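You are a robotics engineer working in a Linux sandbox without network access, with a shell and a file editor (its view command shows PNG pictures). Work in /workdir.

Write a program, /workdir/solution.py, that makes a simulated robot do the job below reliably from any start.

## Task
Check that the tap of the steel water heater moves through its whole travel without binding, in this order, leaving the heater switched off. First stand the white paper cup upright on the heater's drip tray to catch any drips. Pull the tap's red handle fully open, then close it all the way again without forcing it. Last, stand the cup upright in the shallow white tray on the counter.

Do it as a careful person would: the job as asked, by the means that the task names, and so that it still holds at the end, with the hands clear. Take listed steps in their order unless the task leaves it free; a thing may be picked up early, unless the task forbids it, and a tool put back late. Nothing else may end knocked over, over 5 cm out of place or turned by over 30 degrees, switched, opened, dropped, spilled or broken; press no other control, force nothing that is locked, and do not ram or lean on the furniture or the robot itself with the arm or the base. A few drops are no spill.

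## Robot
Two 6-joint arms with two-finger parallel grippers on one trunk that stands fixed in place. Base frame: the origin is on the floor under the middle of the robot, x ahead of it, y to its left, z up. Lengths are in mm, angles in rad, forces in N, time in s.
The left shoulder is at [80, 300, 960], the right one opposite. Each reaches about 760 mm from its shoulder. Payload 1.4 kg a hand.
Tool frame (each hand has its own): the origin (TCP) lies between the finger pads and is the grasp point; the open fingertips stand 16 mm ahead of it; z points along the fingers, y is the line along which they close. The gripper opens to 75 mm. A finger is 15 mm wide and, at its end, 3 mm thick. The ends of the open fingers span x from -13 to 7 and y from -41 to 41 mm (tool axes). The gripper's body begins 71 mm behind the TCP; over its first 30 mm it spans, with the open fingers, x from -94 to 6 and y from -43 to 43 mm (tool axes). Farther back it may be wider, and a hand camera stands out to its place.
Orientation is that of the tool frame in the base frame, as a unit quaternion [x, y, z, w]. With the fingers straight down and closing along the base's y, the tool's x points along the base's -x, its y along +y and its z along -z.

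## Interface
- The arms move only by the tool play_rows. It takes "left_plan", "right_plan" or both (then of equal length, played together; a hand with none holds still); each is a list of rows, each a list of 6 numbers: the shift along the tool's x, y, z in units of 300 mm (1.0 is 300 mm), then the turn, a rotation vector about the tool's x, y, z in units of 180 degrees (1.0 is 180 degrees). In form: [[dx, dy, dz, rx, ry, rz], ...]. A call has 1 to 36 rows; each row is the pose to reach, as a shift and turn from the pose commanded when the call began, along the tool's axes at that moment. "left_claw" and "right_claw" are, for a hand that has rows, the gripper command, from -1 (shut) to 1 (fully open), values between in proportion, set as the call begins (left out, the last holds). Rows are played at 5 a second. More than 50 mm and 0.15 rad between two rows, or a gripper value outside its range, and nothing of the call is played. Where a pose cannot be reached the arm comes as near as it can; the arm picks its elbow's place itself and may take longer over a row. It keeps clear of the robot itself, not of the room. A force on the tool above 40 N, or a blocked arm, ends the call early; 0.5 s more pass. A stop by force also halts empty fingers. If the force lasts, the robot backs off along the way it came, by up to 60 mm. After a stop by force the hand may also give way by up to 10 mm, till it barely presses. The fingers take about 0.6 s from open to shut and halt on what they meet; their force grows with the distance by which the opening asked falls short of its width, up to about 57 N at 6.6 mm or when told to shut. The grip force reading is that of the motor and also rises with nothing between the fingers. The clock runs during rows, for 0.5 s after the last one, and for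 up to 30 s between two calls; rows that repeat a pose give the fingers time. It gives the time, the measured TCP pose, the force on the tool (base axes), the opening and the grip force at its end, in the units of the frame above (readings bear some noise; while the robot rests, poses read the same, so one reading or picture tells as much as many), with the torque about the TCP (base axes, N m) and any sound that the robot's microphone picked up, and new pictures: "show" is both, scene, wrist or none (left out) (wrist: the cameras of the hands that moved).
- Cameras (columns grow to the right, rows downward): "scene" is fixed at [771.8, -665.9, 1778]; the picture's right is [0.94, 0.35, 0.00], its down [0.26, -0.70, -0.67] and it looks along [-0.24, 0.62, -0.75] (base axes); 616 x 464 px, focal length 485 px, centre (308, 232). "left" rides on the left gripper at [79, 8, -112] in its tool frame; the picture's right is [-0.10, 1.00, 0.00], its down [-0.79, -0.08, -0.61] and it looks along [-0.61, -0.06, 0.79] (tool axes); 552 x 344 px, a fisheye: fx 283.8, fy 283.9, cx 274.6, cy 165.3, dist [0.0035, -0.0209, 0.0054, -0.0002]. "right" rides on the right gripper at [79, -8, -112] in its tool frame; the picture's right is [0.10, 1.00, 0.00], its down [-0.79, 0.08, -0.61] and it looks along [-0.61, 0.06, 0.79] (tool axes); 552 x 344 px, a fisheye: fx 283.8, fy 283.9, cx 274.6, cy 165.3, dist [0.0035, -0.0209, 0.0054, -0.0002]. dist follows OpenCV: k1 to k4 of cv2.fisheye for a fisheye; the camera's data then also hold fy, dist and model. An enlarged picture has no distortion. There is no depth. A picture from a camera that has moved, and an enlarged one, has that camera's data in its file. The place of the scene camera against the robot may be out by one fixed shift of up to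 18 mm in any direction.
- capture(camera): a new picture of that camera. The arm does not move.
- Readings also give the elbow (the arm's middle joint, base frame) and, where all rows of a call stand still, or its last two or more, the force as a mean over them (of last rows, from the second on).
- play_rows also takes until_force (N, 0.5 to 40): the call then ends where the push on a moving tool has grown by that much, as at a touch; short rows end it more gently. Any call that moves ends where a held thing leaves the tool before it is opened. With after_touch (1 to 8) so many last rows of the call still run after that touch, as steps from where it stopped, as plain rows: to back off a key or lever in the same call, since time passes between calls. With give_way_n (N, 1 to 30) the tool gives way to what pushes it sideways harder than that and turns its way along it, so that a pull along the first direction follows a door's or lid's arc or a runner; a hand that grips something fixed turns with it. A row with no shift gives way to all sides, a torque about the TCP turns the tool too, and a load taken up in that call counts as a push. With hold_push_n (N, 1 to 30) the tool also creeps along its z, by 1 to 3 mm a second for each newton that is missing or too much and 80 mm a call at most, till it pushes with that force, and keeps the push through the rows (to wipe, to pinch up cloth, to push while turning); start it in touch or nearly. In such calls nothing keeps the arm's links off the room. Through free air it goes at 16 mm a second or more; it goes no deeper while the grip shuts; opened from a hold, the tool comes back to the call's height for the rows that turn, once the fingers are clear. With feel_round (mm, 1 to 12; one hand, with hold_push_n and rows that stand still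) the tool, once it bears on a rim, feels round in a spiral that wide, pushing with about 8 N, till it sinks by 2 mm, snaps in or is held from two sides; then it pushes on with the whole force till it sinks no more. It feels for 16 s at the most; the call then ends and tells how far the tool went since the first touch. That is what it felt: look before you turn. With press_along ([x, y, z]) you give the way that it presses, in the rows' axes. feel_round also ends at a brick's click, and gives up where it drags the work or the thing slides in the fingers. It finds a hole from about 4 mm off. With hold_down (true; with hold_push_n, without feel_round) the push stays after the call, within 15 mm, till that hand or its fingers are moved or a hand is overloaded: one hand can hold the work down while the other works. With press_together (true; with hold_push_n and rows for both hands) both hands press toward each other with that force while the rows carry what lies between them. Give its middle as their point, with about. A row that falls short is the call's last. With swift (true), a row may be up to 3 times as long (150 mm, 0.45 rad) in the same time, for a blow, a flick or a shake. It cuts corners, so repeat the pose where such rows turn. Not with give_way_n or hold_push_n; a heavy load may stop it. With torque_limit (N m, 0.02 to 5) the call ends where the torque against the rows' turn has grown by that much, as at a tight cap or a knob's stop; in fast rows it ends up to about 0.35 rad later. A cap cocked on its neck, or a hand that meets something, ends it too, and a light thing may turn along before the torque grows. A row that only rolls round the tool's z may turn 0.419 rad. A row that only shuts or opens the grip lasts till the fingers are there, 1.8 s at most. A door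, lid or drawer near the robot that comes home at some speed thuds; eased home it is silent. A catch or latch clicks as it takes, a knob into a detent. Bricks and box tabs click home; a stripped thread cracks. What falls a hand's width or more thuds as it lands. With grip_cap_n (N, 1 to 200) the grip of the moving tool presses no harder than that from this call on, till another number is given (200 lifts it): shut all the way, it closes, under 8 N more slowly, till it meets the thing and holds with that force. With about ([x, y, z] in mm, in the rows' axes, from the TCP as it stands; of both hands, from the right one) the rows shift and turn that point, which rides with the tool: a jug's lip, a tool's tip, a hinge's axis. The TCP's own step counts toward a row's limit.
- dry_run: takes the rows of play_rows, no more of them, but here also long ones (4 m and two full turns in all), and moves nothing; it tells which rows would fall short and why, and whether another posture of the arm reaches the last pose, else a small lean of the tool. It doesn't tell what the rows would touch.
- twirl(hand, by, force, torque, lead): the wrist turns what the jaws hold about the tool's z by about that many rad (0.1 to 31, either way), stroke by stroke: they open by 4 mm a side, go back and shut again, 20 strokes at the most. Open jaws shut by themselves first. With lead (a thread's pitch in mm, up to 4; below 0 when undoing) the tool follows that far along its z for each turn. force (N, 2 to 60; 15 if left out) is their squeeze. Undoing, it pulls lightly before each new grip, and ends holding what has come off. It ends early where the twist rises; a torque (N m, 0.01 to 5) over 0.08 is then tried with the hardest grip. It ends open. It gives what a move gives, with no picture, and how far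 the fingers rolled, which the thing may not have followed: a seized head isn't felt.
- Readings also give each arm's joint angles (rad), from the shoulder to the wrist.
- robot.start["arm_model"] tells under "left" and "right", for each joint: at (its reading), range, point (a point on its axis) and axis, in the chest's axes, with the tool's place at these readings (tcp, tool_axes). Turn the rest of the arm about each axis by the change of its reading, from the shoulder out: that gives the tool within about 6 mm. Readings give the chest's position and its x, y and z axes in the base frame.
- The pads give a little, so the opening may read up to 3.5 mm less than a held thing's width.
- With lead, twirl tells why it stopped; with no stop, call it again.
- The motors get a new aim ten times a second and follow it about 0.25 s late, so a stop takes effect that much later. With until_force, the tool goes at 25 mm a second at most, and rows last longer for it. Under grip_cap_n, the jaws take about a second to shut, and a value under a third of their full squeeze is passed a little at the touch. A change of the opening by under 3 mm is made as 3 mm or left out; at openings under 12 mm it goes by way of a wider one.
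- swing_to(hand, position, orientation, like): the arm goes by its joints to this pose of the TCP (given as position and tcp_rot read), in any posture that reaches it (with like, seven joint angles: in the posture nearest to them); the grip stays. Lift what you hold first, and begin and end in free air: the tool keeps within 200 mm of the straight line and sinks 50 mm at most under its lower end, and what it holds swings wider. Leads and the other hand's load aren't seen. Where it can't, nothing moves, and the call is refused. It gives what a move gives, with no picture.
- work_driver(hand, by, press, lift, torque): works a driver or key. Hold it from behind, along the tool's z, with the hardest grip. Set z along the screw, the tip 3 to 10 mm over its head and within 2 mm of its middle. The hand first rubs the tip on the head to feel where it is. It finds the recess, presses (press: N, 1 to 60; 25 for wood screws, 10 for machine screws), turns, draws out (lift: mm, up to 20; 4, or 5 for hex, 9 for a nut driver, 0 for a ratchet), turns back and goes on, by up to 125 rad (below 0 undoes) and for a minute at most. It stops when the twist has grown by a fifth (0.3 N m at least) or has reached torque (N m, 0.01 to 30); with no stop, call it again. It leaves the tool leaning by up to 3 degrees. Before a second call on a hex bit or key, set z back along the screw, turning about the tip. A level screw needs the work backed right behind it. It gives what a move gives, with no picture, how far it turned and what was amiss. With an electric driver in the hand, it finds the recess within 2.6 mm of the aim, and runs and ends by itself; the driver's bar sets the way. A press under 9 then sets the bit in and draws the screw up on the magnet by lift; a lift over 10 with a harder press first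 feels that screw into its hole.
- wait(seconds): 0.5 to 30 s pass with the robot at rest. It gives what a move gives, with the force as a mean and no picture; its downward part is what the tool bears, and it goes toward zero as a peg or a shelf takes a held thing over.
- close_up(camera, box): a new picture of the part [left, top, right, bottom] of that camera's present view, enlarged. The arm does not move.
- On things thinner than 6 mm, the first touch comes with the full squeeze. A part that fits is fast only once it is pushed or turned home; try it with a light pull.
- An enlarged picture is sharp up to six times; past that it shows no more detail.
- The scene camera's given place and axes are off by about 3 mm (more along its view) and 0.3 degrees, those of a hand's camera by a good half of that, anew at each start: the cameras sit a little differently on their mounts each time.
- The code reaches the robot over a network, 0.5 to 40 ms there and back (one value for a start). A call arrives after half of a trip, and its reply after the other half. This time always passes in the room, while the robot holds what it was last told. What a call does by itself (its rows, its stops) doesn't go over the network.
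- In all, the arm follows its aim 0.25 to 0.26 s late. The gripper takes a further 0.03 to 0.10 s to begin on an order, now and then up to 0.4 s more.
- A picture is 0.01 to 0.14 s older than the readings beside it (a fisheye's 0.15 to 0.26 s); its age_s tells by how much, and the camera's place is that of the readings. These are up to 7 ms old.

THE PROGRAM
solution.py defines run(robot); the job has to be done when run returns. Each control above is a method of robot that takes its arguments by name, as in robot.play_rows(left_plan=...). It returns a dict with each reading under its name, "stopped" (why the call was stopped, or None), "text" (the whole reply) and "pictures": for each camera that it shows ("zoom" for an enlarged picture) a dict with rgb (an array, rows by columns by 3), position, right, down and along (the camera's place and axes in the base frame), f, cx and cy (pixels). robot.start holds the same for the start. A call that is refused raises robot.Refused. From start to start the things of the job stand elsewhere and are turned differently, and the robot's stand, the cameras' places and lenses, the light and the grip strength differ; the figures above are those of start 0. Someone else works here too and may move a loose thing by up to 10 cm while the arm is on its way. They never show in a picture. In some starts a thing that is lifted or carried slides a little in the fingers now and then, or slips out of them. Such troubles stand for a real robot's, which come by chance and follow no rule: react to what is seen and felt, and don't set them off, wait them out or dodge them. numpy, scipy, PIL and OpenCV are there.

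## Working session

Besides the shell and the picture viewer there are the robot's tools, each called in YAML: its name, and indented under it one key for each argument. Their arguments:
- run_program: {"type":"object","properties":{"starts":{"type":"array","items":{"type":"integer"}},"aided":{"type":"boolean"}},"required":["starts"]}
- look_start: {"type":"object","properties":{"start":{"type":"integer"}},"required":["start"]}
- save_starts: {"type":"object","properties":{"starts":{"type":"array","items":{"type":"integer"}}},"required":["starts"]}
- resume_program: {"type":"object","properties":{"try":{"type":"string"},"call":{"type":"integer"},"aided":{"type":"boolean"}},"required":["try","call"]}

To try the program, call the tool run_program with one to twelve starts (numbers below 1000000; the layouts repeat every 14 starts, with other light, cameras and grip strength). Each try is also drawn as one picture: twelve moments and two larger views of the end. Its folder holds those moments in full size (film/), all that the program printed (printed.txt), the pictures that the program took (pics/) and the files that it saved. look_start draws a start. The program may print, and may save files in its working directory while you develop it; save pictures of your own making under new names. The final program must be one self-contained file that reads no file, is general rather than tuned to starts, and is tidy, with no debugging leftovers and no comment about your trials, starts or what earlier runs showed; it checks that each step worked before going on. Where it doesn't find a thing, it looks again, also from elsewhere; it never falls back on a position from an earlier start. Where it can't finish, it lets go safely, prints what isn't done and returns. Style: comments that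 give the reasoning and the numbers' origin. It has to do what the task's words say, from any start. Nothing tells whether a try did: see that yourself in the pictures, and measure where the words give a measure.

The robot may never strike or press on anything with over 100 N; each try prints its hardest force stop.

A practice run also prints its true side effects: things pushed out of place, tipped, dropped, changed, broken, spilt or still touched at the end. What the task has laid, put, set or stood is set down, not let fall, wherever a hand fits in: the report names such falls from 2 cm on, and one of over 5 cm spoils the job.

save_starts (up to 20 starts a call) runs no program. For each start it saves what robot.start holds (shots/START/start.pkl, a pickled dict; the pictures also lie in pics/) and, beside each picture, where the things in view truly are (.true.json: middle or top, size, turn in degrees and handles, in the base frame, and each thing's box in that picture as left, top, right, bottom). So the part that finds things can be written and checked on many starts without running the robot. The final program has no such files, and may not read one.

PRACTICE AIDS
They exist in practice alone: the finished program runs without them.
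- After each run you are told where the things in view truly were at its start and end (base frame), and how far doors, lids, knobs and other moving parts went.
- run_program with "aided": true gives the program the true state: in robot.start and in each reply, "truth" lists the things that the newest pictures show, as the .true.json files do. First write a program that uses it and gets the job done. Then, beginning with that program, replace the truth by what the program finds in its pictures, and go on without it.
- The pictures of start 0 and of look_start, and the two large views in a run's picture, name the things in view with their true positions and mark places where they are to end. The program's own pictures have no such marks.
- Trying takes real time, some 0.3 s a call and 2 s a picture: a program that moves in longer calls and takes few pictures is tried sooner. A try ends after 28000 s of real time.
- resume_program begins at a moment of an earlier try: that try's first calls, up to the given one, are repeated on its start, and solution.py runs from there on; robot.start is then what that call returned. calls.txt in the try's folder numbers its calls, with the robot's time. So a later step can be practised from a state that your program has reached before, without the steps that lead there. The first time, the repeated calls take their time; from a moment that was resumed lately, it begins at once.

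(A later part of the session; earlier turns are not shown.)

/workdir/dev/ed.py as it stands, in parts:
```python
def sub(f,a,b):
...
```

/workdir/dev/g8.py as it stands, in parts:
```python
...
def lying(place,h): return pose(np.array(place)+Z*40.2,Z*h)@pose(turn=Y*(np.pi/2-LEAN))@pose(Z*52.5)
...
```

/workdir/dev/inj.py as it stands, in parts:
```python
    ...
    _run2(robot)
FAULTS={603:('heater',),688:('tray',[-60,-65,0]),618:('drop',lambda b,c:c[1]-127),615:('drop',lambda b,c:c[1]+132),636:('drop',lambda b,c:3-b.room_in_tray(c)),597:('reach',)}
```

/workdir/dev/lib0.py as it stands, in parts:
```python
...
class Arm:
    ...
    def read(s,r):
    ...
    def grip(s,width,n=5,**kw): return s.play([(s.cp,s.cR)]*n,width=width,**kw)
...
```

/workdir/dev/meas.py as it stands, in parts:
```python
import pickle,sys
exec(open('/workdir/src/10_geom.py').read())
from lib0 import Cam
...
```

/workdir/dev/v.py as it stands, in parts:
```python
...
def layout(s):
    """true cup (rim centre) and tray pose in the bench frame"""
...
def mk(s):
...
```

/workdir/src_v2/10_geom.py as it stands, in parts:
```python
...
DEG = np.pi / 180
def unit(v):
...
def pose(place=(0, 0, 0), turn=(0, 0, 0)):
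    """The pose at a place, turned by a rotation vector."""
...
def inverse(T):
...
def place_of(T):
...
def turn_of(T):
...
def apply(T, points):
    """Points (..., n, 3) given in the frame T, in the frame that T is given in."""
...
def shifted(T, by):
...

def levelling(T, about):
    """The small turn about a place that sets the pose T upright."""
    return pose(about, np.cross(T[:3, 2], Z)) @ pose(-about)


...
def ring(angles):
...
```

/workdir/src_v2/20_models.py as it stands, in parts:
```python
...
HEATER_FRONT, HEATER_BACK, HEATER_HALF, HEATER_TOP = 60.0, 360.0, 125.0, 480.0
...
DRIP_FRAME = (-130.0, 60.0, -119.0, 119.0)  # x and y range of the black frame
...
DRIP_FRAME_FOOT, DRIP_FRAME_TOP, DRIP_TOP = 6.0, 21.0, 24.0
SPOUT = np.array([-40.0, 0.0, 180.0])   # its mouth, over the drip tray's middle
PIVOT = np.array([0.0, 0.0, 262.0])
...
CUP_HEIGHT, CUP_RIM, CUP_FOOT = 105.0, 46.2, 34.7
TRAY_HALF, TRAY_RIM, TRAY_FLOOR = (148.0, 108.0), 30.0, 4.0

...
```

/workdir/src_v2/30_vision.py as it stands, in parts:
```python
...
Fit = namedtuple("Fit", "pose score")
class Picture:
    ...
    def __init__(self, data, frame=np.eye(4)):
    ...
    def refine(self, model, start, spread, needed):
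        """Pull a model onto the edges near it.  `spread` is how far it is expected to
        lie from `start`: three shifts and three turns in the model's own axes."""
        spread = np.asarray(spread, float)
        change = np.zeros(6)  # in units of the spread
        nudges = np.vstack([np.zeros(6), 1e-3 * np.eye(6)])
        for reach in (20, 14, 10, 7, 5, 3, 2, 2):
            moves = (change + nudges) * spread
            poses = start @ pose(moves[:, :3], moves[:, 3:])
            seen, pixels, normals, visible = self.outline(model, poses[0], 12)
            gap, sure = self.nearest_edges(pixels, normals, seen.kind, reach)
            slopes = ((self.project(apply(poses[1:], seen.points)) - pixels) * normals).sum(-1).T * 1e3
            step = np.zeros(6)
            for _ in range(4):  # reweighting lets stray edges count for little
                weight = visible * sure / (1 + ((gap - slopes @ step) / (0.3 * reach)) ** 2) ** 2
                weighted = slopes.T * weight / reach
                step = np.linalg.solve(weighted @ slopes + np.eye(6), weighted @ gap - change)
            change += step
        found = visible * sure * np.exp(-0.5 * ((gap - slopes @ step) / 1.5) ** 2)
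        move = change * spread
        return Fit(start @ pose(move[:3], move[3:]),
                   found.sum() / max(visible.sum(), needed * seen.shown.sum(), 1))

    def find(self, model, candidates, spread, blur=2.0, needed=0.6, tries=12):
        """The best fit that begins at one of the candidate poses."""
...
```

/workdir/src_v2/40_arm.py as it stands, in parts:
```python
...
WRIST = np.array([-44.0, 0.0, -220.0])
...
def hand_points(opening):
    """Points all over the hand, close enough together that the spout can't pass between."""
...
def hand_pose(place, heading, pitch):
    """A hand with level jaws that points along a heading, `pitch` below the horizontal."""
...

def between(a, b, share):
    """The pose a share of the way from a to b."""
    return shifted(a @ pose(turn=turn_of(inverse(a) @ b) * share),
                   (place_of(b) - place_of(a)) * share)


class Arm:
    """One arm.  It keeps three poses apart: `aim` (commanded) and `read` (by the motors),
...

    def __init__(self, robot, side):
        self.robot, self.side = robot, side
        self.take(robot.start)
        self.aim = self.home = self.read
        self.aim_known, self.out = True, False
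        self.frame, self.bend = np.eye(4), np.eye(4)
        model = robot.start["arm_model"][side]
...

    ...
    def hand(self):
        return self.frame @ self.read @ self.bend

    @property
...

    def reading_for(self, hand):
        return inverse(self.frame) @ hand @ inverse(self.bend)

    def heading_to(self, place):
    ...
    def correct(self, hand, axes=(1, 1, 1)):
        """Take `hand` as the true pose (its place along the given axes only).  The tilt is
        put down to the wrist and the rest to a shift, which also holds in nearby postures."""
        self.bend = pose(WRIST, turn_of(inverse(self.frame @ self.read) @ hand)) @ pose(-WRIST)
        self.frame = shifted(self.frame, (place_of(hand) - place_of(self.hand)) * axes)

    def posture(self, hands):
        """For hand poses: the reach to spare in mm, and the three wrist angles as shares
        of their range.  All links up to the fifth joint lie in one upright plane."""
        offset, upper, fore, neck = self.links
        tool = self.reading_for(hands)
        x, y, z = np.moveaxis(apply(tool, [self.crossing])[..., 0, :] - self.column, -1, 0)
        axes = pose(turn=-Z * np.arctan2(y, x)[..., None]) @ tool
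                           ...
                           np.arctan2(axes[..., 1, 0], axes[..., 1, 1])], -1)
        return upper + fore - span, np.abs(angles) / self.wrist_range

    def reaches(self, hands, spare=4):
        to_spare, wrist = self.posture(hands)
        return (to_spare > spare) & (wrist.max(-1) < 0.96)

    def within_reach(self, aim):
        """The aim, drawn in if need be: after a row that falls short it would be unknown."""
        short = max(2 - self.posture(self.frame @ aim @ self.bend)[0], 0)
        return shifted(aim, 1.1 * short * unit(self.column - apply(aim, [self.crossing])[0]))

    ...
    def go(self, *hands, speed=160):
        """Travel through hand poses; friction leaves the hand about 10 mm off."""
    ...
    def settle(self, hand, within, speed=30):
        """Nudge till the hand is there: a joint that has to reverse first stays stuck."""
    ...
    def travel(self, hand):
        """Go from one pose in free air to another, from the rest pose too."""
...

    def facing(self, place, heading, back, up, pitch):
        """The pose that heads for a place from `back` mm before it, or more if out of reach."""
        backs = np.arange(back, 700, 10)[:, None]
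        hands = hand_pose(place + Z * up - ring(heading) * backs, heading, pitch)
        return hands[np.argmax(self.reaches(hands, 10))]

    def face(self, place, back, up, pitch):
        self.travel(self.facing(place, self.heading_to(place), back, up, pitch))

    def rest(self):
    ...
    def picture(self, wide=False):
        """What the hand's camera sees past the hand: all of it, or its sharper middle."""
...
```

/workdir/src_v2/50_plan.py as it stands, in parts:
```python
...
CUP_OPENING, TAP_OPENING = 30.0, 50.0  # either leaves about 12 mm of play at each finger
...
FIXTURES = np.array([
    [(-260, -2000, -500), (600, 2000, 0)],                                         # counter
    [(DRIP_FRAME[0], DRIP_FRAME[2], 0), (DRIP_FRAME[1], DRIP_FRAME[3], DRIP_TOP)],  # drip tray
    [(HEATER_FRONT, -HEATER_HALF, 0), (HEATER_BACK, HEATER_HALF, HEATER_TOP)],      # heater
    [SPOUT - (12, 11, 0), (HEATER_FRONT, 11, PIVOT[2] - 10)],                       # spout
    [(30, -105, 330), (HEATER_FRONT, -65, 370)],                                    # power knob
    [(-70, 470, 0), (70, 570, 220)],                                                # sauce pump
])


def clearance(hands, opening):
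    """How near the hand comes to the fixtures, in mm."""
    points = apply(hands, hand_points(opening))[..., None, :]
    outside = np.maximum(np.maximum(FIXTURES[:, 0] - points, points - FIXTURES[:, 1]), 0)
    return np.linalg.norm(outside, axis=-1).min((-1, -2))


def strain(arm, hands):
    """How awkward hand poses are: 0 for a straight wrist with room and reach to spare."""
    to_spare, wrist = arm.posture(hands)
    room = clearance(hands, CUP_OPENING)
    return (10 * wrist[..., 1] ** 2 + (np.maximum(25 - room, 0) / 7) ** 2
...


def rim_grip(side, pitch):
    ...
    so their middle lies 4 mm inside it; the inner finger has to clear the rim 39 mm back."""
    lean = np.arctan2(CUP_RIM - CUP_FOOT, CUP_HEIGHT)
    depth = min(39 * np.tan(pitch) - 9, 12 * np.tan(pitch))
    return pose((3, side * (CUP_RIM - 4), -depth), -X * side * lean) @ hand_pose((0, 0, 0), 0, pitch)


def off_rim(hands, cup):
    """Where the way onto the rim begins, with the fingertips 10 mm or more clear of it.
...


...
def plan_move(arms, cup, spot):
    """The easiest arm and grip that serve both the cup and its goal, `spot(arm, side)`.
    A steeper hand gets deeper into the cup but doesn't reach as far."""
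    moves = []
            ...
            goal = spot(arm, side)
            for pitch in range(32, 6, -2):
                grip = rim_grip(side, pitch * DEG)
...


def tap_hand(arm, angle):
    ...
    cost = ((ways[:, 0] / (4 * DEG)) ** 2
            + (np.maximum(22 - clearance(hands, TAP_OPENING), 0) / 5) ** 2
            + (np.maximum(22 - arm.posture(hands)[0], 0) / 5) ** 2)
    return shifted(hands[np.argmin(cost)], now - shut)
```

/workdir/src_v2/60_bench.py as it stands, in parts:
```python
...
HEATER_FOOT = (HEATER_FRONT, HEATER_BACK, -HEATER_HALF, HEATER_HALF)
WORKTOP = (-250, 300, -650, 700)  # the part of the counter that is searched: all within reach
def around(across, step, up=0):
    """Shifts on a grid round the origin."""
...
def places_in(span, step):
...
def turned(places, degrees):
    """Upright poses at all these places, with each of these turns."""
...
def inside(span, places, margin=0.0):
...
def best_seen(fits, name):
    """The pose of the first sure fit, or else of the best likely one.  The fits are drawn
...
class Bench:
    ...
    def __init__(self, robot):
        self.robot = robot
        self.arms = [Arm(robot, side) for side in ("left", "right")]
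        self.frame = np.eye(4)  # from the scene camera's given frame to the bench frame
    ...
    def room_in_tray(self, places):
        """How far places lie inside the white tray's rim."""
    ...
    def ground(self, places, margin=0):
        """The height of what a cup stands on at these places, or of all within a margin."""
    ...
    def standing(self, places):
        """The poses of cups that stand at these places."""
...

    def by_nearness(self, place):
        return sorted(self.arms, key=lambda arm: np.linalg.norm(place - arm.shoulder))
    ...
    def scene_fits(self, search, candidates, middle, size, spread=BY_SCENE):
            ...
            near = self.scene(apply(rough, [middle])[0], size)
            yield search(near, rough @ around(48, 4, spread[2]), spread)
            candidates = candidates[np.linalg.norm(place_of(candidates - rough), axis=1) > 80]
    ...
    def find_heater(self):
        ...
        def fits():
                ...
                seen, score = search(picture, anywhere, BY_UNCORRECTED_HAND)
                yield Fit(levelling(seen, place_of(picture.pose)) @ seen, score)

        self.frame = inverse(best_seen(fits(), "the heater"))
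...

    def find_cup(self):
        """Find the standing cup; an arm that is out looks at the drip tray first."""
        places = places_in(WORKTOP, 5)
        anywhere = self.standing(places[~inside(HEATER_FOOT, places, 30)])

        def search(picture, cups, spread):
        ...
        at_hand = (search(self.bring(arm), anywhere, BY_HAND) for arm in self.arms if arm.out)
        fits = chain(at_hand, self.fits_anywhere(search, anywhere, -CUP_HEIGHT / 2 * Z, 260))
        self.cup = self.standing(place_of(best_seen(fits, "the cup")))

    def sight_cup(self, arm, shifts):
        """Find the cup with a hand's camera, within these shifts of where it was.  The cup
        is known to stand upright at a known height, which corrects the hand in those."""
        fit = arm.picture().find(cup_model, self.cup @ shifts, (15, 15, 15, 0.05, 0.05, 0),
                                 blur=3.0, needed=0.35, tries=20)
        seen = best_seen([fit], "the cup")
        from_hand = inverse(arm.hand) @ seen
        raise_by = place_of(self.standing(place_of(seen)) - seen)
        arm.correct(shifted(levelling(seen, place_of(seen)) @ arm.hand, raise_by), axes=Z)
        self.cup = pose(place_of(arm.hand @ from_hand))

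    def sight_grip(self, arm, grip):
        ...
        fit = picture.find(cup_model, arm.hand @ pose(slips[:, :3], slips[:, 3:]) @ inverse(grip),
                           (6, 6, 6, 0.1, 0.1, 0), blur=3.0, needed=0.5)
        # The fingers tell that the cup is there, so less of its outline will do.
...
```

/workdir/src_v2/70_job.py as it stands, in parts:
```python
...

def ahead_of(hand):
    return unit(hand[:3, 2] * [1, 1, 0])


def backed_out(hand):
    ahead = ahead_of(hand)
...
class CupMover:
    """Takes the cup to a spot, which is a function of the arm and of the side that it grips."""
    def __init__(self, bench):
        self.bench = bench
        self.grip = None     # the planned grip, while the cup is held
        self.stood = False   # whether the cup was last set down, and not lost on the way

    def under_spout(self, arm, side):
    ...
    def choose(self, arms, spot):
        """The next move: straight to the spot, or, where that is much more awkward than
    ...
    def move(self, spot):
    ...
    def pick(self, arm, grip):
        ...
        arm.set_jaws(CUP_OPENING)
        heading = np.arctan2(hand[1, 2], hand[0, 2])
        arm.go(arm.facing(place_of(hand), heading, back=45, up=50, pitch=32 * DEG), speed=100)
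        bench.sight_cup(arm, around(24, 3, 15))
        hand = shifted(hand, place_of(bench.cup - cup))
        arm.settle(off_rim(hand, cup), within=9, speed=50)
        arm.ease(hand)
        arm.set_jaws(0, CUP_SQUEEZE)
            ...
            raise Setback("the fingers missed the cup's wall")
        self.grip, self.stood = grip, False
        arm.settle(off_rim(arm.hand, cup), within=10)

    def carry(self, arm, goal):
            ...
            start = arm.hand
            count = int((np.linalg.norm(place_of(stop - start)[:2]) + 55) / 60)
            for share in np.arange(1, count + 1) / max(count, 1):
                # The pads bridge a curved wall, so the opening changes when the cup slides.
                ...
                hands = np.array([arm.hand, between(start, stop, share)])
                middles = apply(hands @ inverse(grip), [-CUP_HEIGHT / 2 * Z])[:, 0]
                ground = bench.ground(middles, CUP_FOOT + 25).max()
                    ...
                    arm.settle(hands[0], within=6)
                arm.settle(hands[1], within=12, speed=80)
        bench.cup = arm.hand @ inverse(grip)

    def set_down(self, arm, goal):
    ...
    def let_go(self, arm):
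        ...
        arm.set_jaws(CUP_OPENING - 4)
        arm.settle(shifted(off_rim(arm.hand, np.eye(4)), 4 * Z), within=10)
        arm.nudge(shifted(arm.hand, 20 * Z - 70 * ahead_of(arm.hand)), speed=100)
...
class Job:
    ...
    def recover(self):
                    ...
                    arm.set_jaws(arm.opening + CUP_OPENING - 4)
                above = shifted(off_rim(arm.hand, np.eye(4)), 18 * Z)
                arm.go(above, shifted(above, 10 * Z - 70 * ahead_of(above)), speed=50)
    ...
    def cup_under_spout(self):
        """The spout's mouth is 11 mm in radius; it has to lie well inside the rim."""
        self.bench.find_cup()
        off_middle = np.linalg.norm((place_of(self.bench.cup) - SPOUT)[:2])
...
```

```bash
cd /workdir && python3 - <<'EOF'
exec(open('/workdir/dev/ed.py').read())
# --- geometry
sub('src/10_geom.py','''def levelling(T, about):
    """The small turn about a place that sets the pose T upright."""
    return pose(about, np.cross(T[:3, 2], Z)) @ pose(-about)
''','''def turn_about(place, turn):
    return pose(place, turn) @ pose(-place)
''')
# --- vision: spread in the frame's axes
sub('src/30_vision.py','''lie from `start`: three shifts and three turns in the model's own axes."""''','''lie from `start`: three shifts, and three turns about its origin."""''')
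sub('src/30_vision.py','''        nudges = np.vstack([np.zeros(6), 1e-3 * np.eye(6)])
        for reach in (20, 14, 10, 7, 5, 3, 2, 2):
            moves = (change + nudges) * spread
            poses = start @ pose(moves[:, :3], moves[:, 3:])
''','''        nudges = np.vstack([np.zeros(6), 1e-3 * np.eye(6)])

        def moved(by):
            return shifted(turn_about(place_of(start), by[..., 3:]) @ start, by[..., :3])

        for reach in (20, 14, 10, 7, 5, 3, 2, 2):
            poses = moved((change + nudges) * spread)
''')
sub('src/30_vision.py','''        move = change * spread
        return Fit(start @ pose(move[:3], move[3:]),
''','''        return Fit(moved(change * spread),
''')
# --- arm
sub('src/40_arm.py','''    def __init__(self, robot, side):
        self.robot, self.side = robot, side
''','''    def __init__(self, robot, side, ground):
        self.robot, self.side, self.ground = robot, side, ground
''')
sub('src/40_arm.py','self.frame, self.bend = np.eye(4), np.eye(4)','self.frame, self.tilt = np.eye(4), np.zeros(3)')
sub('src/40_arm.py','return self.frame @ self.read @ self.bend\n','return self.frame @ self.read @ self.bend(self.read)\n')
sub('src/40_arm.py','''    def reading_for(self, hand):
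        return inverse(self.frame) @ hand @ inverse(self.bend)
''','''    def roll(self, reading):
        return pose(turn=Z * self.posture(reading)[1][..., 2:] * self.wrist_range[2])[..., :3, :3]

    def bend(self, reading):
        """The unread tilt.  It arises before the last joint, so it doesn't roll with the hand."""
        return turn_about(WRIST, self.tilt @ self.roll(reading))

    def reading_for(self, hand, rounds=2):
        reading = unbent = inverse(self.frame) @ hand
        for _ in range(rounds):  # one round is good to 1 mm, two to 0.1
            reading = unbent @ inverse(self.bend(reading))
        return reading
''')
sub('src/40_arm.py','''        self.bend = pose(WRIST, turn_of(inverse(self.frame @ self.read) @ hand)) @ pose(-WRIST)
''','''        self.tilt = self.roll(self.read) @ turn_of(inverse(self.frame @ self.read) @ hand)
''')
sub('src/40_arm.py','''    def posture(self, hands):
        """For hand poses: the reach''','''    def posture(self, tool):
        """For poses as read: the reach''')
sub('src/40_arm.py','''        tool = self.reading_for(hands)
''','')
sub('src/40_arm.py','np.abs(angles) / self.wrist_range','angles / self.wrist_range')
sub('src/40_arm.py','''    def reaches(self, hands, spare=4):
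        to_spare, wrist = self.posture(hands)
        return (to_spare > spare) & (wrist.max(-1) < 0.96)
''','''    def posture_for(self, hands):
        return self.posture(self.reading_for(hands, rounds=1))

    def reaches(self, hands, spare=4):
        to_spare, wrist = self.posture_for(hands)
        return (to_spare > spare) & (np.abs(wrist).max(-1) < 0.96)
''')
sub('src/40_arm.py','self.posture(self.frame @ aim @ self.bend)[0]','self.posture(aim)[0]')
sub('src/40_arm.py','''    def facing(self, place, heading, back, up, pitch):
        """The pose that heads for a place from `back` mm before it, or more if out of reach."""
        backs = np.arange(back, 700, 10)[:, None]
        hands = hand_pose(place + Z * up - ring(heading) * backs, heading, pitch)
        return hands[np.argmax(self.reaches(hands, 10))]

    def face(self, place, back, up, pitch):
        self.travel(self.facing(place, self.heading_to(place), back, up, pitch))
''','''    def drawn_back(self, hand):
        """The pose, backed off along its heading for as long as it is out of reach."""
        hands = shifted(hand, -np.outer(np.arange(0, 500, 10), ahead_of(hand)))
        return hands[np.argmax(self.reaches(hands, 10))]

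    def face(self, place, back, up, pitch):
        """Travel to where the hand heads for a place from at least `back` mm before it."""
        heading = self.heading_to(place)
        hand = hand_pose(place + Z * up - ring(heading) * back, heading, pitch)
        self.travel(self.drawn_back(hand))
''')
sub('src/40_arm.py','''def between(a, b, share):''','''def ahead_of(hand):
    return unit(hand[:3, 2] * [1, 1, 0])


def between(a, b, share):''')
sub('src/70_job.py','''def ahead_of(hand):
    return unit(hand[:3, 2] * [1, 1, 0])


''','')
# --- plan
sub('src/50_plan.py','''    [(-260, -2000, -500), (600, 2000, 0)],                                         # counter
    [(DRIP_FRAME[0], DRIP_FRAME[2], 0), (DRIP_FRAME[1], DRIP_FRAME[3], DRIP_TOP)],  # drip tray
    [(HEATER_FRONT, -HEATER_HALF, 0), (HEATER_BACK, HEATER_HALF, HEATER_TOP)],      # heater
    [SPOUT - (12, 11, 0), (HEATER_FRONT, 11, PIVOT[2] - 10)],                       # spout
    [(30, -105, 330), (HEATER_FRONT, -65, 370)],                                    # power knob
    [(-70, 470, 0), (70, 570, 220)],                                                # sauce pump
''','''    [(HEATER_FRONT, -HEATER_HALF, 0), (HEATER_BACK, HEATER_HALF, HEATER_TOP)],  # heater
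    [SPOUT - (12, 11, 0), (HEATER_FRONT, 11, PIVOT[2] - 10)],                   # spout
    [(30, -105, 330), (HEATER_FRONT, -65, 370)],                                # power knob
    [(-70, 470, 0), (70, 570, 220)],                                            # sauce pump
''')
sub('src/50_plan.py','''def clearance(hands, opening):
    """How near the hand comes to the fixtures, in mm."""
    points = apply(hands, hand_points(opening))[..., None, :]
    outside = np.maximum(np.maximum(FIXTURES[:, 0] - points, points - FIXTURES[:, 1]), 0)
    return np.linalg.norm(outside, axis=-1).min((-1, -2))
''','''def clearance(arm, hands, opening):
    """How near the hand comes to the fixtures and to the ground, in mm."""
    points = apply(hands, hand_points(opening))[..., None, :]
    outside = np.maximum(np.maximum(FIXTURES[:, 0] - points, points - FIXTURES[:, 1]), 0)
    above = points[..., 2] - arm.ground(points, 15)
    return np.minimum(np.linalg.norm(outside, axis=-1), above).min((-1, -2))
''')
sub('src/50_plan.py','''arm.posture(hands)
    room = clearance(hands''','''arm.posture_for(hands)
    room = clearance(arm, hands''')
sub('src/50_plan.py','clearance(hands, TAP_OPENING)','clearance(arm, hands, TAP_OPENING)')
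sub('src/50_plan.py','arm.posture(hands)[0]','arm.posture_for(hands)[0]')
sub('src/50_plan.py','''    lean = np.arctan2(CUP_RIM - CUP_FOOT, CUP_HEIGHT)
    depth = min(39 * np.tan(pitch) - 9, 12 * np.tan(pitch))
    return pose((3, side * (CUP_RIM - 4), -depth), -X * side * lean) @ hand_pose((0, 0, 0), 0, pitch)
''','''    depth = min(39 * np.tan(pitch) - 9, 12 * np.tan(pitch), 9)
    on_wall = pose((3, side * (CUP_RIM - 4), -depth), -X * side * CUP_TAPER)
    return on_wall @ hand_pose((0, 0, 0), 0, pitch)
''')
sub('src/20_models.py','''TRAY_HALF, TRAY_RIM''','''CUP_TAPER = np.arctan2(CUP_RIM - CUP_FOOT, CUP_HEIGHT)
CUP_MIDDLE = -CUP_HEIGHT / 2 * Z        # a cup's pose is that of its mouth
TRAY_HALF, TRAY_RIM''')
sub('src/50_plan.py','for pitch in range(32, 6, -2):','for pitch in (*range(8, 32, 2), *range(32, 80 if lies(cup) else 33, 6)):')
sub('src/50_plan.py','''A steeper hand gets deeper into the cup but doesn't reach as far."""''','''A steeper hand gets deeper into the cup but doesn't reach as far; a cup that lies with
    its mouth to the robot can only be taken by one that ends up steep."""''')
sub('src/50_plan.py','''def off_rim(''','''def lies(cup):
    return cup[2, 2] < 0.5


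def off_rim(''')
# --- bench
sub('src/60_bench.py','Arm(robot, side) for','Arm(robot, side, self.ground) for')
sub('src/60_bench.py','''    def by_nearness(''','''    def lying(self, frames):
        """The poses of cups that lie on their side, each along the x axis of an upright frame."""
        height = self.ground(place_of(frames)) + (CUP_RIM + CUP_FOOT) / 2 - frames[..., 2, 3]
        on_side = pose(Z * height[..., None], Y * (np.pi / 2 - CUP_TAPER))
        return frames @ on_side @ pose(-CUP_MIDDLE)

    def resting(self, cup):
        """The standing or lying pose that is nearest to the one seen."""
        if not lies(cup):
            return self.standing(place_of(cup))
        return self.lying(pose(apply(cup, [CUP_MIDDLE])[0], Z * np.arctan2(cup[1, 2], cup[0, 2])))

    def by_nearness(''')
sub('src/60_bench.py','rough @ around(48, 4, spread[2])','around(48, 4, spread[2]) @ rough')
sub('src/60_bench.py','''                yield Fit(levelling(seen, place_of(picture.pose)) @ seen, score)
''','''                level = turn_about(place_of(picture.pose), np.cross(seen[:3, 2], Z))
                yield Fit(level @ seen, score)
''')
sub('src/60_bench.py','''    def find_cup(self):
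        """Find the standing cup; an arm that is out looks at the drip tray first."""
        places = places_in(WORKTOP, 5)
        anywhere = self.standing(places[~inside(HEATER_FOOT, places, 30)])
''','''    def find_cup(self, handled):
        """Find the cup; an arm that is out looks at the drip tray first.  Once it has been
        handled it may also have fallen over, and have rolled a little way."""
        places = places_in(WORKTOP, 5)
        anywhere = self.standing(places[~inside(HEATER_FOOT, places, 30)])
        if handled:
            nearby = place_of(around(240, 8) @ self.cup)
            frames = turned(nearby[inside(WORKTOP, nearby)], np.arange(0, 360, 12))
            anywhere = np.concatenate([anywhere, self.lying(frames)])
''')
sub('src/60_bench.py','-CUP_HEIGHT / 2 * Z, 260','CUP_MIDDLE, 260')
sub('src/60_bench.py','self.standing(place_of(best_seen(fits, "the cup")))','self.resting(best_seen(fits, "the cup"))')
sub('src/60_bench.py','''        is known to stand upright at a known height, which corrects the hand in those."""
        fit = arm.picture().find(cup_model, self.cup @ shifts, (15, 15, 15, 0.05, 0.05, 0),
                                 blur=3.0, needed=0.35, tries=20)
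        seen = best_seen([fit], "the cup")
        from_hand = inverse(arm.hand) @ seen
        raise_by = place_of(self.standing(place_of(seen)) - seen)
        arm.correct(shifted(levelling(seen, place_of(seen)) @ arm.hand, raise_by), axes=Z)
        self.cup = pose(place_of(arm.hand @ from_hand))
''','''        rests at a known slant and height, which corrects the hand in those."""
        fit = arm.picture().find(cup_model, shifts @ self.cup, (15, 15, 15, 0.05, 0.05, 0.1),
                                 blur=3.0, needed=0.35, tries=20)
        seen = best_seen([fit], "the cup")
        cup, from_hand = self.resting(seen), inverse(arm.hand) @ seen
        level = turn_about(place_of(seen), np.cross(seen[:3, 2], cup[:3, 2]))
        arm.correct(shifted(level @ arm.hand, place_of(cup - seen)), axes=Z)
        self.cup = self.resting(arm.hand @ from_hand)
''')
sub('src/60_bench.py','(6, 6, 6, 0.1, 0.1, 0)','(6, 6, 6, 0.1, 0.1, 0.1)')
# --- job
sub('src/70_job.py','''        heading = np.arctan2(hand[1, 2], hand[0, 2])
        arm.go(arm.facing(place_of(hand), heading, back=45, up=50, pitch=32 * DEG), speed=100)
        bench.sight_cup(arm, around(24, 3, 15))
        hand = shifted(hand, place_of(bench.cup - cup))
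        arm.settle(off_rim(hand, cup), within=9, speed=50)
''','''        steep = hand @ pose(turn=Y * max(32 * DEG + np.arcsin(grip[2, 2]), 0))
        away = 20 * Z - 54 * steep[:3, 2] + (20 * cup[:3, 2] if lies(cup) else 0)
        arm.go(arm.drawn_back(shifted(steep, away)), speed=100)
        bench.sight_cup(arm, around(24, 3, 15))
        hand = bench.cup @ inverse(cup) @ hand
        self.handled, self.stood = True, False
        arm.settle(off_rim(hand, cup), within=9, speed=50)
''')
sub('src/70_job.py','''        self.grip, self.stood = grip, False
        arm.settle(off_rim(arm.hand, cup), within=10)
''','''        self.grip = grip
        arm.settle(off_rim(arm.hand), within=10)
''')
sub('src/70_job.py','''        self.stood = False   # whether the cup was last set down, and not lost on the way
''','''        self.handled = False  # whether a hand has been at the cup
        self.stood = False    # whether it was then set down, and not lost on the way
''')
sub('src/70_job.py','self.grip = None     #','self.grip = None      #')
sub('src/50_plan.py','def off_rim(hands, cup):','def off_rim(hands, cup=np.eye(4)):')
sub('src/70_job.py','off_rim(arm.hand, np.eye(4)), 4 * Z','off_rim(arm.hand), 4 * Z')
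sub('src/70_job.py','off_rim(arm.hand, np.eye(4)), 18 * Z','off_rim(arm.hand), 18 * Z')
sub('src/70_job.py','''            count = int((np.linalg.norm(place_of(stop - start)[:2]) + 55) / 60)
''','''            turn = np.linalg.norm(turn_of(inverse(start) @ stop))
            count = int((max(np.linalg.norm(place_of(stop - start)[:2]), 150 * turn - 20) + 55) / 60)
''')
sub('src/70_job.py','[-CUP_HEIGHT / 2 * Z])[:, 0]','[CUP_MIDDLE])[:, 0]')
sub('src/70_job.py','''                arm.settle(hands[1], within=12, speed=80)
        bench.cup = arm.hand @ inverse(grip)
''','''                bench.cup = hands[1] @ inverse(grip)
                arm.settle(hands[1], within=12, speed=80)
''')
sub('src/70_job.py','self.bench.find_cup()','self.bench.find_cup(self.cups.handled)')
sub('src/70_job.py','        bench.find_cup()','        bench.find_cup(self.cups.handled)')
sub('dev/inj.py',"FAULTS={603:('heater',),688:('tray',[-60,-65,0]),","FAULTS={603:('drop',lambda b,c:c[1]-135),688:('drop',lambda b,c:-12-b.room_in_tray(c)),")
EOF
grep -n "\.bend\b\|levelling\|posture(" src/*.py; ./build.sh dev dev/inj.py; cat > dev/g9.py <<'EOF'
import sys;sys.path.insert(0,'/workdir/dev')
exec(open('/workdir/dev/v.py').read())
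for s in range(14):
    if s==11: continue
    b,P=mk(s);c=CupMover(b);b.tray,cup=layout(s);b.cup=b.standing(cup);t=time.time();m=c.choose(b.arms,c.under_spout);b.cup=m.spot(m.arm,m.side);m2=c.choose(b.arms,c.in_tray)
    print(s,*['%s%d p%.0f c%.1f %s'%(k.arm.side[0],k.side,-np.arcsin(k.grip[2,2])/DEG,k.cost,k.spot.__name__[:4]) for k in(m,m2)],'%.1fs'%(time.time()-t),end=' | ')
a=b.arms[0];a.tilt=np.array([.04,.07,.03]);a.read=pose([600,200,1000])@pose(turn=Y*1.9)@pose(turn=Z*1.2);print(np.abs(a.reading_for(a.hand)-a.read).max())
EOF
python3 dev/g9.py
```

```text
src/40_arm.py:84:        return self.frame @ self.read @ self.bend(self.read)
src/40_arm.py:91:        return pose(turn=Z * self.posture(reading)[1][..., 2:] * self.wrist_range[2])[..., :3, :3]
src/40_arm.py:100:            reading = unbent @ inverse(self.bend(reading))
src/40_arm.py:113:    def posture(self, tool):
src/40_arm.py:129:        return self.posture(self.reading_for(hands, rounds=1))
src/40_arm.py:137:        short = max(2 - self.posture(aim)[0], 0)
1427 solution.py
0 l1 p30 c2.0 unde r1 p30 c1.4 in_t 2.4s | 1 l1 p30 c2.2 unde r1 p26 c2.1 in_t 2.3s | 2 l1 p30 c2.5 unde l1 p20 c6.0 in_t 2.2s | 3 l1 p30 c2.2 unde r1 p26 c2.1 in_t 2.3s | 4 l1 p16 c8.7 unde r1 p30 c1.4 in_t 2.1s | 5 r-1 p26 c2.2 unde r-1 p28 c1.7 in_t 2.3s | 6 l1 p30 c2.2 unde r1 p26 c2.0 in_t 2.4s | 7 l1 p30 c2.5 unde l1 p30 c2.5 in_t 2.3s | 8 l1 p22 c5.3 unde l1 p22 c4.9 in_t 1.8s | 9 l1 p30 c2.0 unde r1 p30 c1.4 in_t 2.2s | 10 l1 p30 c2.2 unde r1 p26 c2.1 in_t 2.1s | 12 l1 p30 c2.5 unde l1 p26 c3.4 in_t 2.2s | 13 l-1 p30 c2.9 unde r1 p20 c5.3 in_t 2.1s | 0.0006271421168548841
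```

```bash
cd /workdir && ls && cat build.sh && wc -l src/*.py && cat dev/inj.py
```

```text
build.sh
dev
pics
runs
shots
solution.py
src
src_v2
start0
#!/bin/sh
cd /workdir; cat src/*.py > solution.py; [ "$1" = dev ] && cat dev/trace.py $2 >> solution.py; python3 -m py_compile solution.py; rm -rf __pycache__; wc -l solution.py
   10 src/00_doc.py
   65 src/10_geom.py
  148 src/20_models.py
  139 src/30_vision.py
  265 src/40_arm.py
  111 src/50_plan.py
  284 src/60_bench.py
  307 src/70_job.py
 1329 total

# ---- dev fault injection ----
_run2=run
def run(robot):
    tray=[t for t in robot.start['truth'] if t['name']=='tasting tray'][0]
    key=round(tray.get('top',tray.get('centre'))[0])
    fault=FAULTS.get(key,('none',));_log('#0 0s l FAULT h[0 0 0] w0 g0',fault) if 0 else print('FAULT',fault)
    done=[]
    if fault[0]=='heater':
        sf=Bench.scene_fits
        def f(s,*a,**k):
            for fit in sf(s,*a,**k): yield Fit(fit.pose,0.1) if np.array_equal(s.frame,np.eye(4)) else fit
        Bench.scene_fits=f
    if fault[0]=='tray':
        ft=Bench.find_tray
        def f(s):
            ft(s)
            if not done: done.append(1);s.tray=shifted(s.tray,fault[1])
        Bench.find_tray=f
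    if fault[0]=='drop':
        st=Arm.settle
        def f(s,hand,within,speed=30):
            fr=_sys._getframe(1)
            if not done and fr.f_code.co_name=='carry':
                g=fr.f_locals['grip'];b=fr.f_locals['bench']
                m=lambda h:fault[1](b,apply(h@inverse(g),[-70*Z])[0])
                a,c=m(s.hand),m(hand)
                if a>0>=c:
                    done.append(1);st(s,between(s.hand,hand,a/(a-c)),4,speed);s.set_jaws(30);s.go(shifted(s.hand,15*Z));s.set_jaws(0);raise Setback('injected drop')
            st(s,hand,within,speed)
        f.__code__=f.__code__.replace(co_name='nudge');Arm.settle=f
    if fault[0]=='reach':
        ftap=Bench.face_tap
        def f(s,arm):
            p=ftap(s,arm)
            if not done:
                done.append(1);arm.play([shifted(arm.aim,np.array([8,30,35])*i) for i in range(1,14)])
            return p
        Bench.face_tap=f
    _run2(robot)
FAULTS={603:('drop',lambda b,c:c[1]-135),688:('drop',lambda b,c:-12-b.room_in_tray(c)),618:('drop',lambda b,c:c[1]-127),615:('drop',lambda b,c:c[1]+132),636:('drop',lambda b,c:3-b.room_in_tray(c)),597:('reach',)}
```

```bash
cd /workdir && cat src/00_doc.py src/10_*.py src/20_*.py
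```

```text
"""Check the water heater's tap: stand the paper cup on the drip tray, open the tap fully,
close it again, and stand the cup in the white tray.

Things are found by fitting their edges to the pictures.  The scene camera finds the heater,
which fixes the frame for everything else.  A hand truly lies some degrees and up to 30 mm
from its readings, so its own camera corrects it, on the heater or the cup, before each grip.
The force readings are swamped by the joints' friction, so a touch is felt as the soft arm
falling behind its steps.  Every step is checked by sight and repeated if it didn't work.
"""

from collections import namedtuple
from itertools import chain

import cv2
import numpy as np
from scipy.spatial.transform import Rotation

# ----------------------------------------------------------------------------
# Poses: 4 x 4 matrices in mm, alone or stacked along leading axes
# ----------------------------------------------------------------------------

X, Y, Z = np.eye(3)
DEG = np.pi / 180


def unit(v):
    return v / (np.linalg.norm(v, axis=-1, keepdims=True) + 1e-12)


def pose(place=(0, 0, 0), turn=(0, 0, 0)):
    """The pose at a place, turned by a rotation vector."""
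    place, turn = np.broadcast_arrays(np.asarray(place, float), np.asarray(turn, float))
    out = np.tile(np.eye(4), place.shape[:-1] + (1, 1))
    axes = Rotation.from_rotvec(np.array(turn).reshape(-1, 3)).as_matrix()
    out[..., :3, :3] = axes.reshape(place.shape + (3,))
    out[..., :3, 3] = place
    return out


def inverse(T):
    return np.linalg.inv(T)


def place_of(T):
    return T[..., :3, 3]


def turn_of(T):
    return Rotation.from_matrix(T[..., :3, :3]).as_rotvec()


def distance(a, b):
    return np.linalg.norm(place_of(a) - place_of(b))


def apply(T, points):
    """Points (..., n, 3) given in the frame T, in the frame that T is given in."""
    return np.asarray(points, float) @ np.swapaxes(T[..., :3, :3], -1, -2) + T[..., None, :3, 3]


def shifted(T, by):
    return pose(by) @ T


def turn_about(place, turn):
    return pose(place, turn) @ pose(-place)


def grid(*axes):
    """Every combination of the values on the axes, one to a row."""
    return np.stack(np.meshgrid(*axes, indexing="ij"), -1).reshape(-1, len(axes)).astype(float)


def ring(angles):
    return np.stack([np.cos(angles), np.sin(angles), np.zeros_like(angles)], -1)


# ----------------------------------------------------------------------------
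# The things, as the edges that they show to an eye
#
# The bench frame has its origin on the counter under the tap's pivot, x into
# the heater, y to the left and z up.  All sizes are the things' own, in mm.
# ----------------------------------------------------------------------------

COUNTER_HEIGHT = 860.0                  # over the floor; the fit corrects it
HEATER_FRONT, HEATER_BACK, HEATER_HALF, HEATER_TOP = 60.0, 360.0, 125.0, 480.0
LABEL = (-100.0, 100.0, 415.0, 465.0)   # y and z range on the heater's front
SWITCH_PLATE = (-126.0, -44.0, 309.0, 391.0)
DRIP_FRAME = (-130.0, 60.0, -119.0, 119.0)  # x and y range of the black frame
DRIP_GRID = (-123.0, 52.0, -110.0, 110.0)   # the same of the steel grid on it
DRIP_FRAME_FOOT, DRIP_FRAME_TOP, DRIP_TOP = 6.0, 21.0, 24.0
SPOUT = np.array([-40.0, 0.0, 180.0])   # its mouth, over the drip tray's middle
PIVOT = np.array([0.0, 0.0, 262.0])
HANDLE = (34.0, 8.6, 92.0, 11.5)        # height over the pivot and radius, both ends
CUP_HEIGHT, CUP_RIM, CUP_FOOT = 105.0, 46.2, 34.7
CUP_TAPER = np.arctan2(CUP_RIM - CUP_FOOT, CUP_HEIGHT)
CUP_MIDDLE = -CUP_HEIGHT / 2 * Z        # a cup's pose is that of its mouth
TRAY_HALF, TRAY_RIM, TRAY_FLOOR = (148.0, 108.0), 30.0, 4.0

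# How the inner side of an edge differs from the outer one.
ANY, DARK, RED = range(3)

Edges = namedtuple("Edges", "points tangents shown kind")


def edges(eye, points, tangents, outward, shown=True, kind=ANY):
    """Edge points whose tangents all keep the outside on one side in the picture."""
    side = np.sign((np.cross(tangents, points - eye[..., None, :]) * outward).sum(-1))
    return Edges(np.broadcast_to(points, side.shape + (3,)), tangents * side[..., None],
                 np.broadcast_to(shown, side.shape), np.full(side.shape[-1], kind))


def joined(*parts):
    points, tangents, shown, kind = zip(*parts)
    return Edges(np.concatenate(points, -2), np.concatenate(tangents, -2),
                 np.concatenate(shown, -1), np.concatenate(kind))


def spaced(count, margin=0.06):
    """Fractions along an edge that leave out its rounded ends."""
    return np.linspace(margin, 1 - margin, count)[:, None]


def line_edges(eye, a, b, outward, count, shown=True, kind=ANY):
    a, b = np.array(a, float), np.array(b, float)
    return edges(eye, a + (b - a) * spaced(count), unit(b - a), outward, shown, kind)


def rectangle(u0, u1, v0, v1):
    """The four sides of a rectangle: both ends and the outward direction."""
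    return [((u0, v0), (u0, v1), (-1, 0)), ((u1, v0), (u1, v1), (1, 0)),
            ((u0, v0), (u1, v0), (0, -1)), ((u0, v1), (u1, v1), (0, 1))]


def sign_edges(eye, span, count, kind):
    """A rectangle on the heater's front; seen more than 84 degrees askew it is lost."""
    shown = unit(eye - [HEATER_FRONT, 0, span[2]])[..., :1] < -0.1
    return joined(*(line_edges(eye, (HEATER_FRONT, *a), (HEATER_FRONT, *b), (0, *out),
                               count, shown, kind) for a, b, out in rectangle(*span)))


def cone_edges(eye, z0, r0, z1, r1, count, kind, hollow):
    """The outline of a cone's frustum round z; a hollow one also shows its whole mouth."""
    slope = (r1 - r0) / (z1 - z0)
    bearing, away = np.arctan2(eye[..., 1:2], eye[..., :1]), np.hypot(eye[..., :1], eye[..., 1:2])
    # The wall faces the eye within this angle of the eye's bearing.
    facing = np.arccos(np.clip((r0 + slope * (eye[..., 2:] - z0)) / away, -1, 1))
    around = np.linspace(-np.pi, np.pi, 4 * count, endpoint=False)
    out, along = ring(bearing + around), ring(bearing + around + np.pi / 2)
    wall_seen = np.abs(around) < facing
    top_seen, foot_seen = eye[..., 2:] > z1, eye[..., 2:] < z0
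    # Seen within 3 degrees of edge-on, the mouth's two arcs would count one edge twice.
    mouth_seen = hollow & (eye[..., 2:] > z1 + 0.05 * away)
    parts = [edges(eye, out * r0 + Z * z0, along, np.where(foot_seen[..., None], out, -Z),
                   wall_seen ^ foot_seen, kind),
             edges(eye, out * r1 + Z * z1, along, np.where(top_seen[..., None], out, Z),
                   (wall_seen ^ top_seen) | mouth_seen, kind)]
    for sign in (-1, 1):
        out = ring(bearing + sign * facing)
        rise = out * (r1 - r0) + Z * (z1 - z0)
        parts.append(edges(eye, out * r0 + Z * z0 + rise * spaced(2 * count), unit(rise), out,
                           np.sin(facing) > 0.1, kind))
    return joined(*parts)


def cup_model(eye, count):
    """The cup, with the origin in the middle of its mouth and z out of it."""
    return cone_edges(eye, -CUP_HEIGHT, CUP_FOOT, 0, CUP_RIM, count, ANY, hollow=True)


def handle_model(eye, count):
    """The red handle, with the origin in its pivot and z along it."""
    return cone_edges(eye, *HANDLE, (count + 1) // 2, RED, hollow=False)


def clear_of_heater(eye, points):
    """Whether the line of sight passes the plane of the heater's front beside or over it."""
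    sight = eye[..., None, :] - points
    hit = points + sight * (HEATER_FRONT - points[..., :1]) / np.maximum(sight[..., :1], 1e-6)
    return ((eye[..., :1] < HEATER_FRONT) | (np.abs(hit[..., 1]) > HEATER_HALF)
            | (hit[..., 2] > HEATER_TOP))


def heater_model(eye, count):
    """The heater's fixed marks in the bench frame: drip tray, red label, switch plate."""
    parts = [sign_edges(eye, LABEL, count, RED), sign_edges(eye, SWITCH_PLATE, count // 2, ANY)]
    for a, b, out in rectangle(*DRIP_FRAME):
        # A side that faces the eye meets the counter; of the others the top edge shows.
        faces = ((eye[..., :2] - a) @ out)[..., None] > 0
        if out != (1, 0):  # the back is mirrored in the steel and has no contrast
            for z, shown in ((DRIP_FRAME_FOOT, faces), (DRIP_FRAME_TOP, ~faces)):
                parts.append(line_edges(eye, (*a, z), (*b, z), (*out, 0), 2 * count, shown, DARK))
    parts += [line_edges(eye, (*a, DRIP_TOP), (*b, DRIP_TOP), -np.array([*out, 0]), count, True, DARK)
              for a, b, out in rectangle(*DRIP_GRID)]
    whole = joined(*parts)
    return whole._replace(shown=whole.shown & clear_of_heater(eye, whole.points))


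def handle_pose(angle):
    """The handle in the bench frame; opening tips it away from the heater."""
    return pose(PIVOT, -Y * np.asarray(angle)[..., None])


def heater_with_handle(angle):
    """The heater's marks together with the handle at a known angle."""
    T = handle_pose(angle)

    def model(eye, count):
        handle = handle_model((eye - PIVOT) @ T[:3, :3], count)
        return joined(heater_model(eye, count), handle._replace(
            points=apply(T, handle.points), tangents=handle.tangents @ T[:3, :3].T))
    return model


def tray_model(eye, count):
    """The white tray, with the origin under its middle.  A wall that faces the eye also
    shows its foot, which could otherwise be taken for the rim."""
    parts = []
    for a, b, out in rectangle(-TRAY_HALF[0], TRAY_HALF[0], -TRAY_HALF[1], TRAY_HALF[1]):
        faces = ((eye[..., :2] - a) @ out)[..., None] > 0.15 * eye[..., 2:]
        for z, points, shown in ((TRAY_RIM - 1, 2 * count, True), (2, count, faces)):
            parts.append(line_edges(eye, (*a, z), (*b, z), (*out, 0), points, shown))
    return joined(*parts)
```

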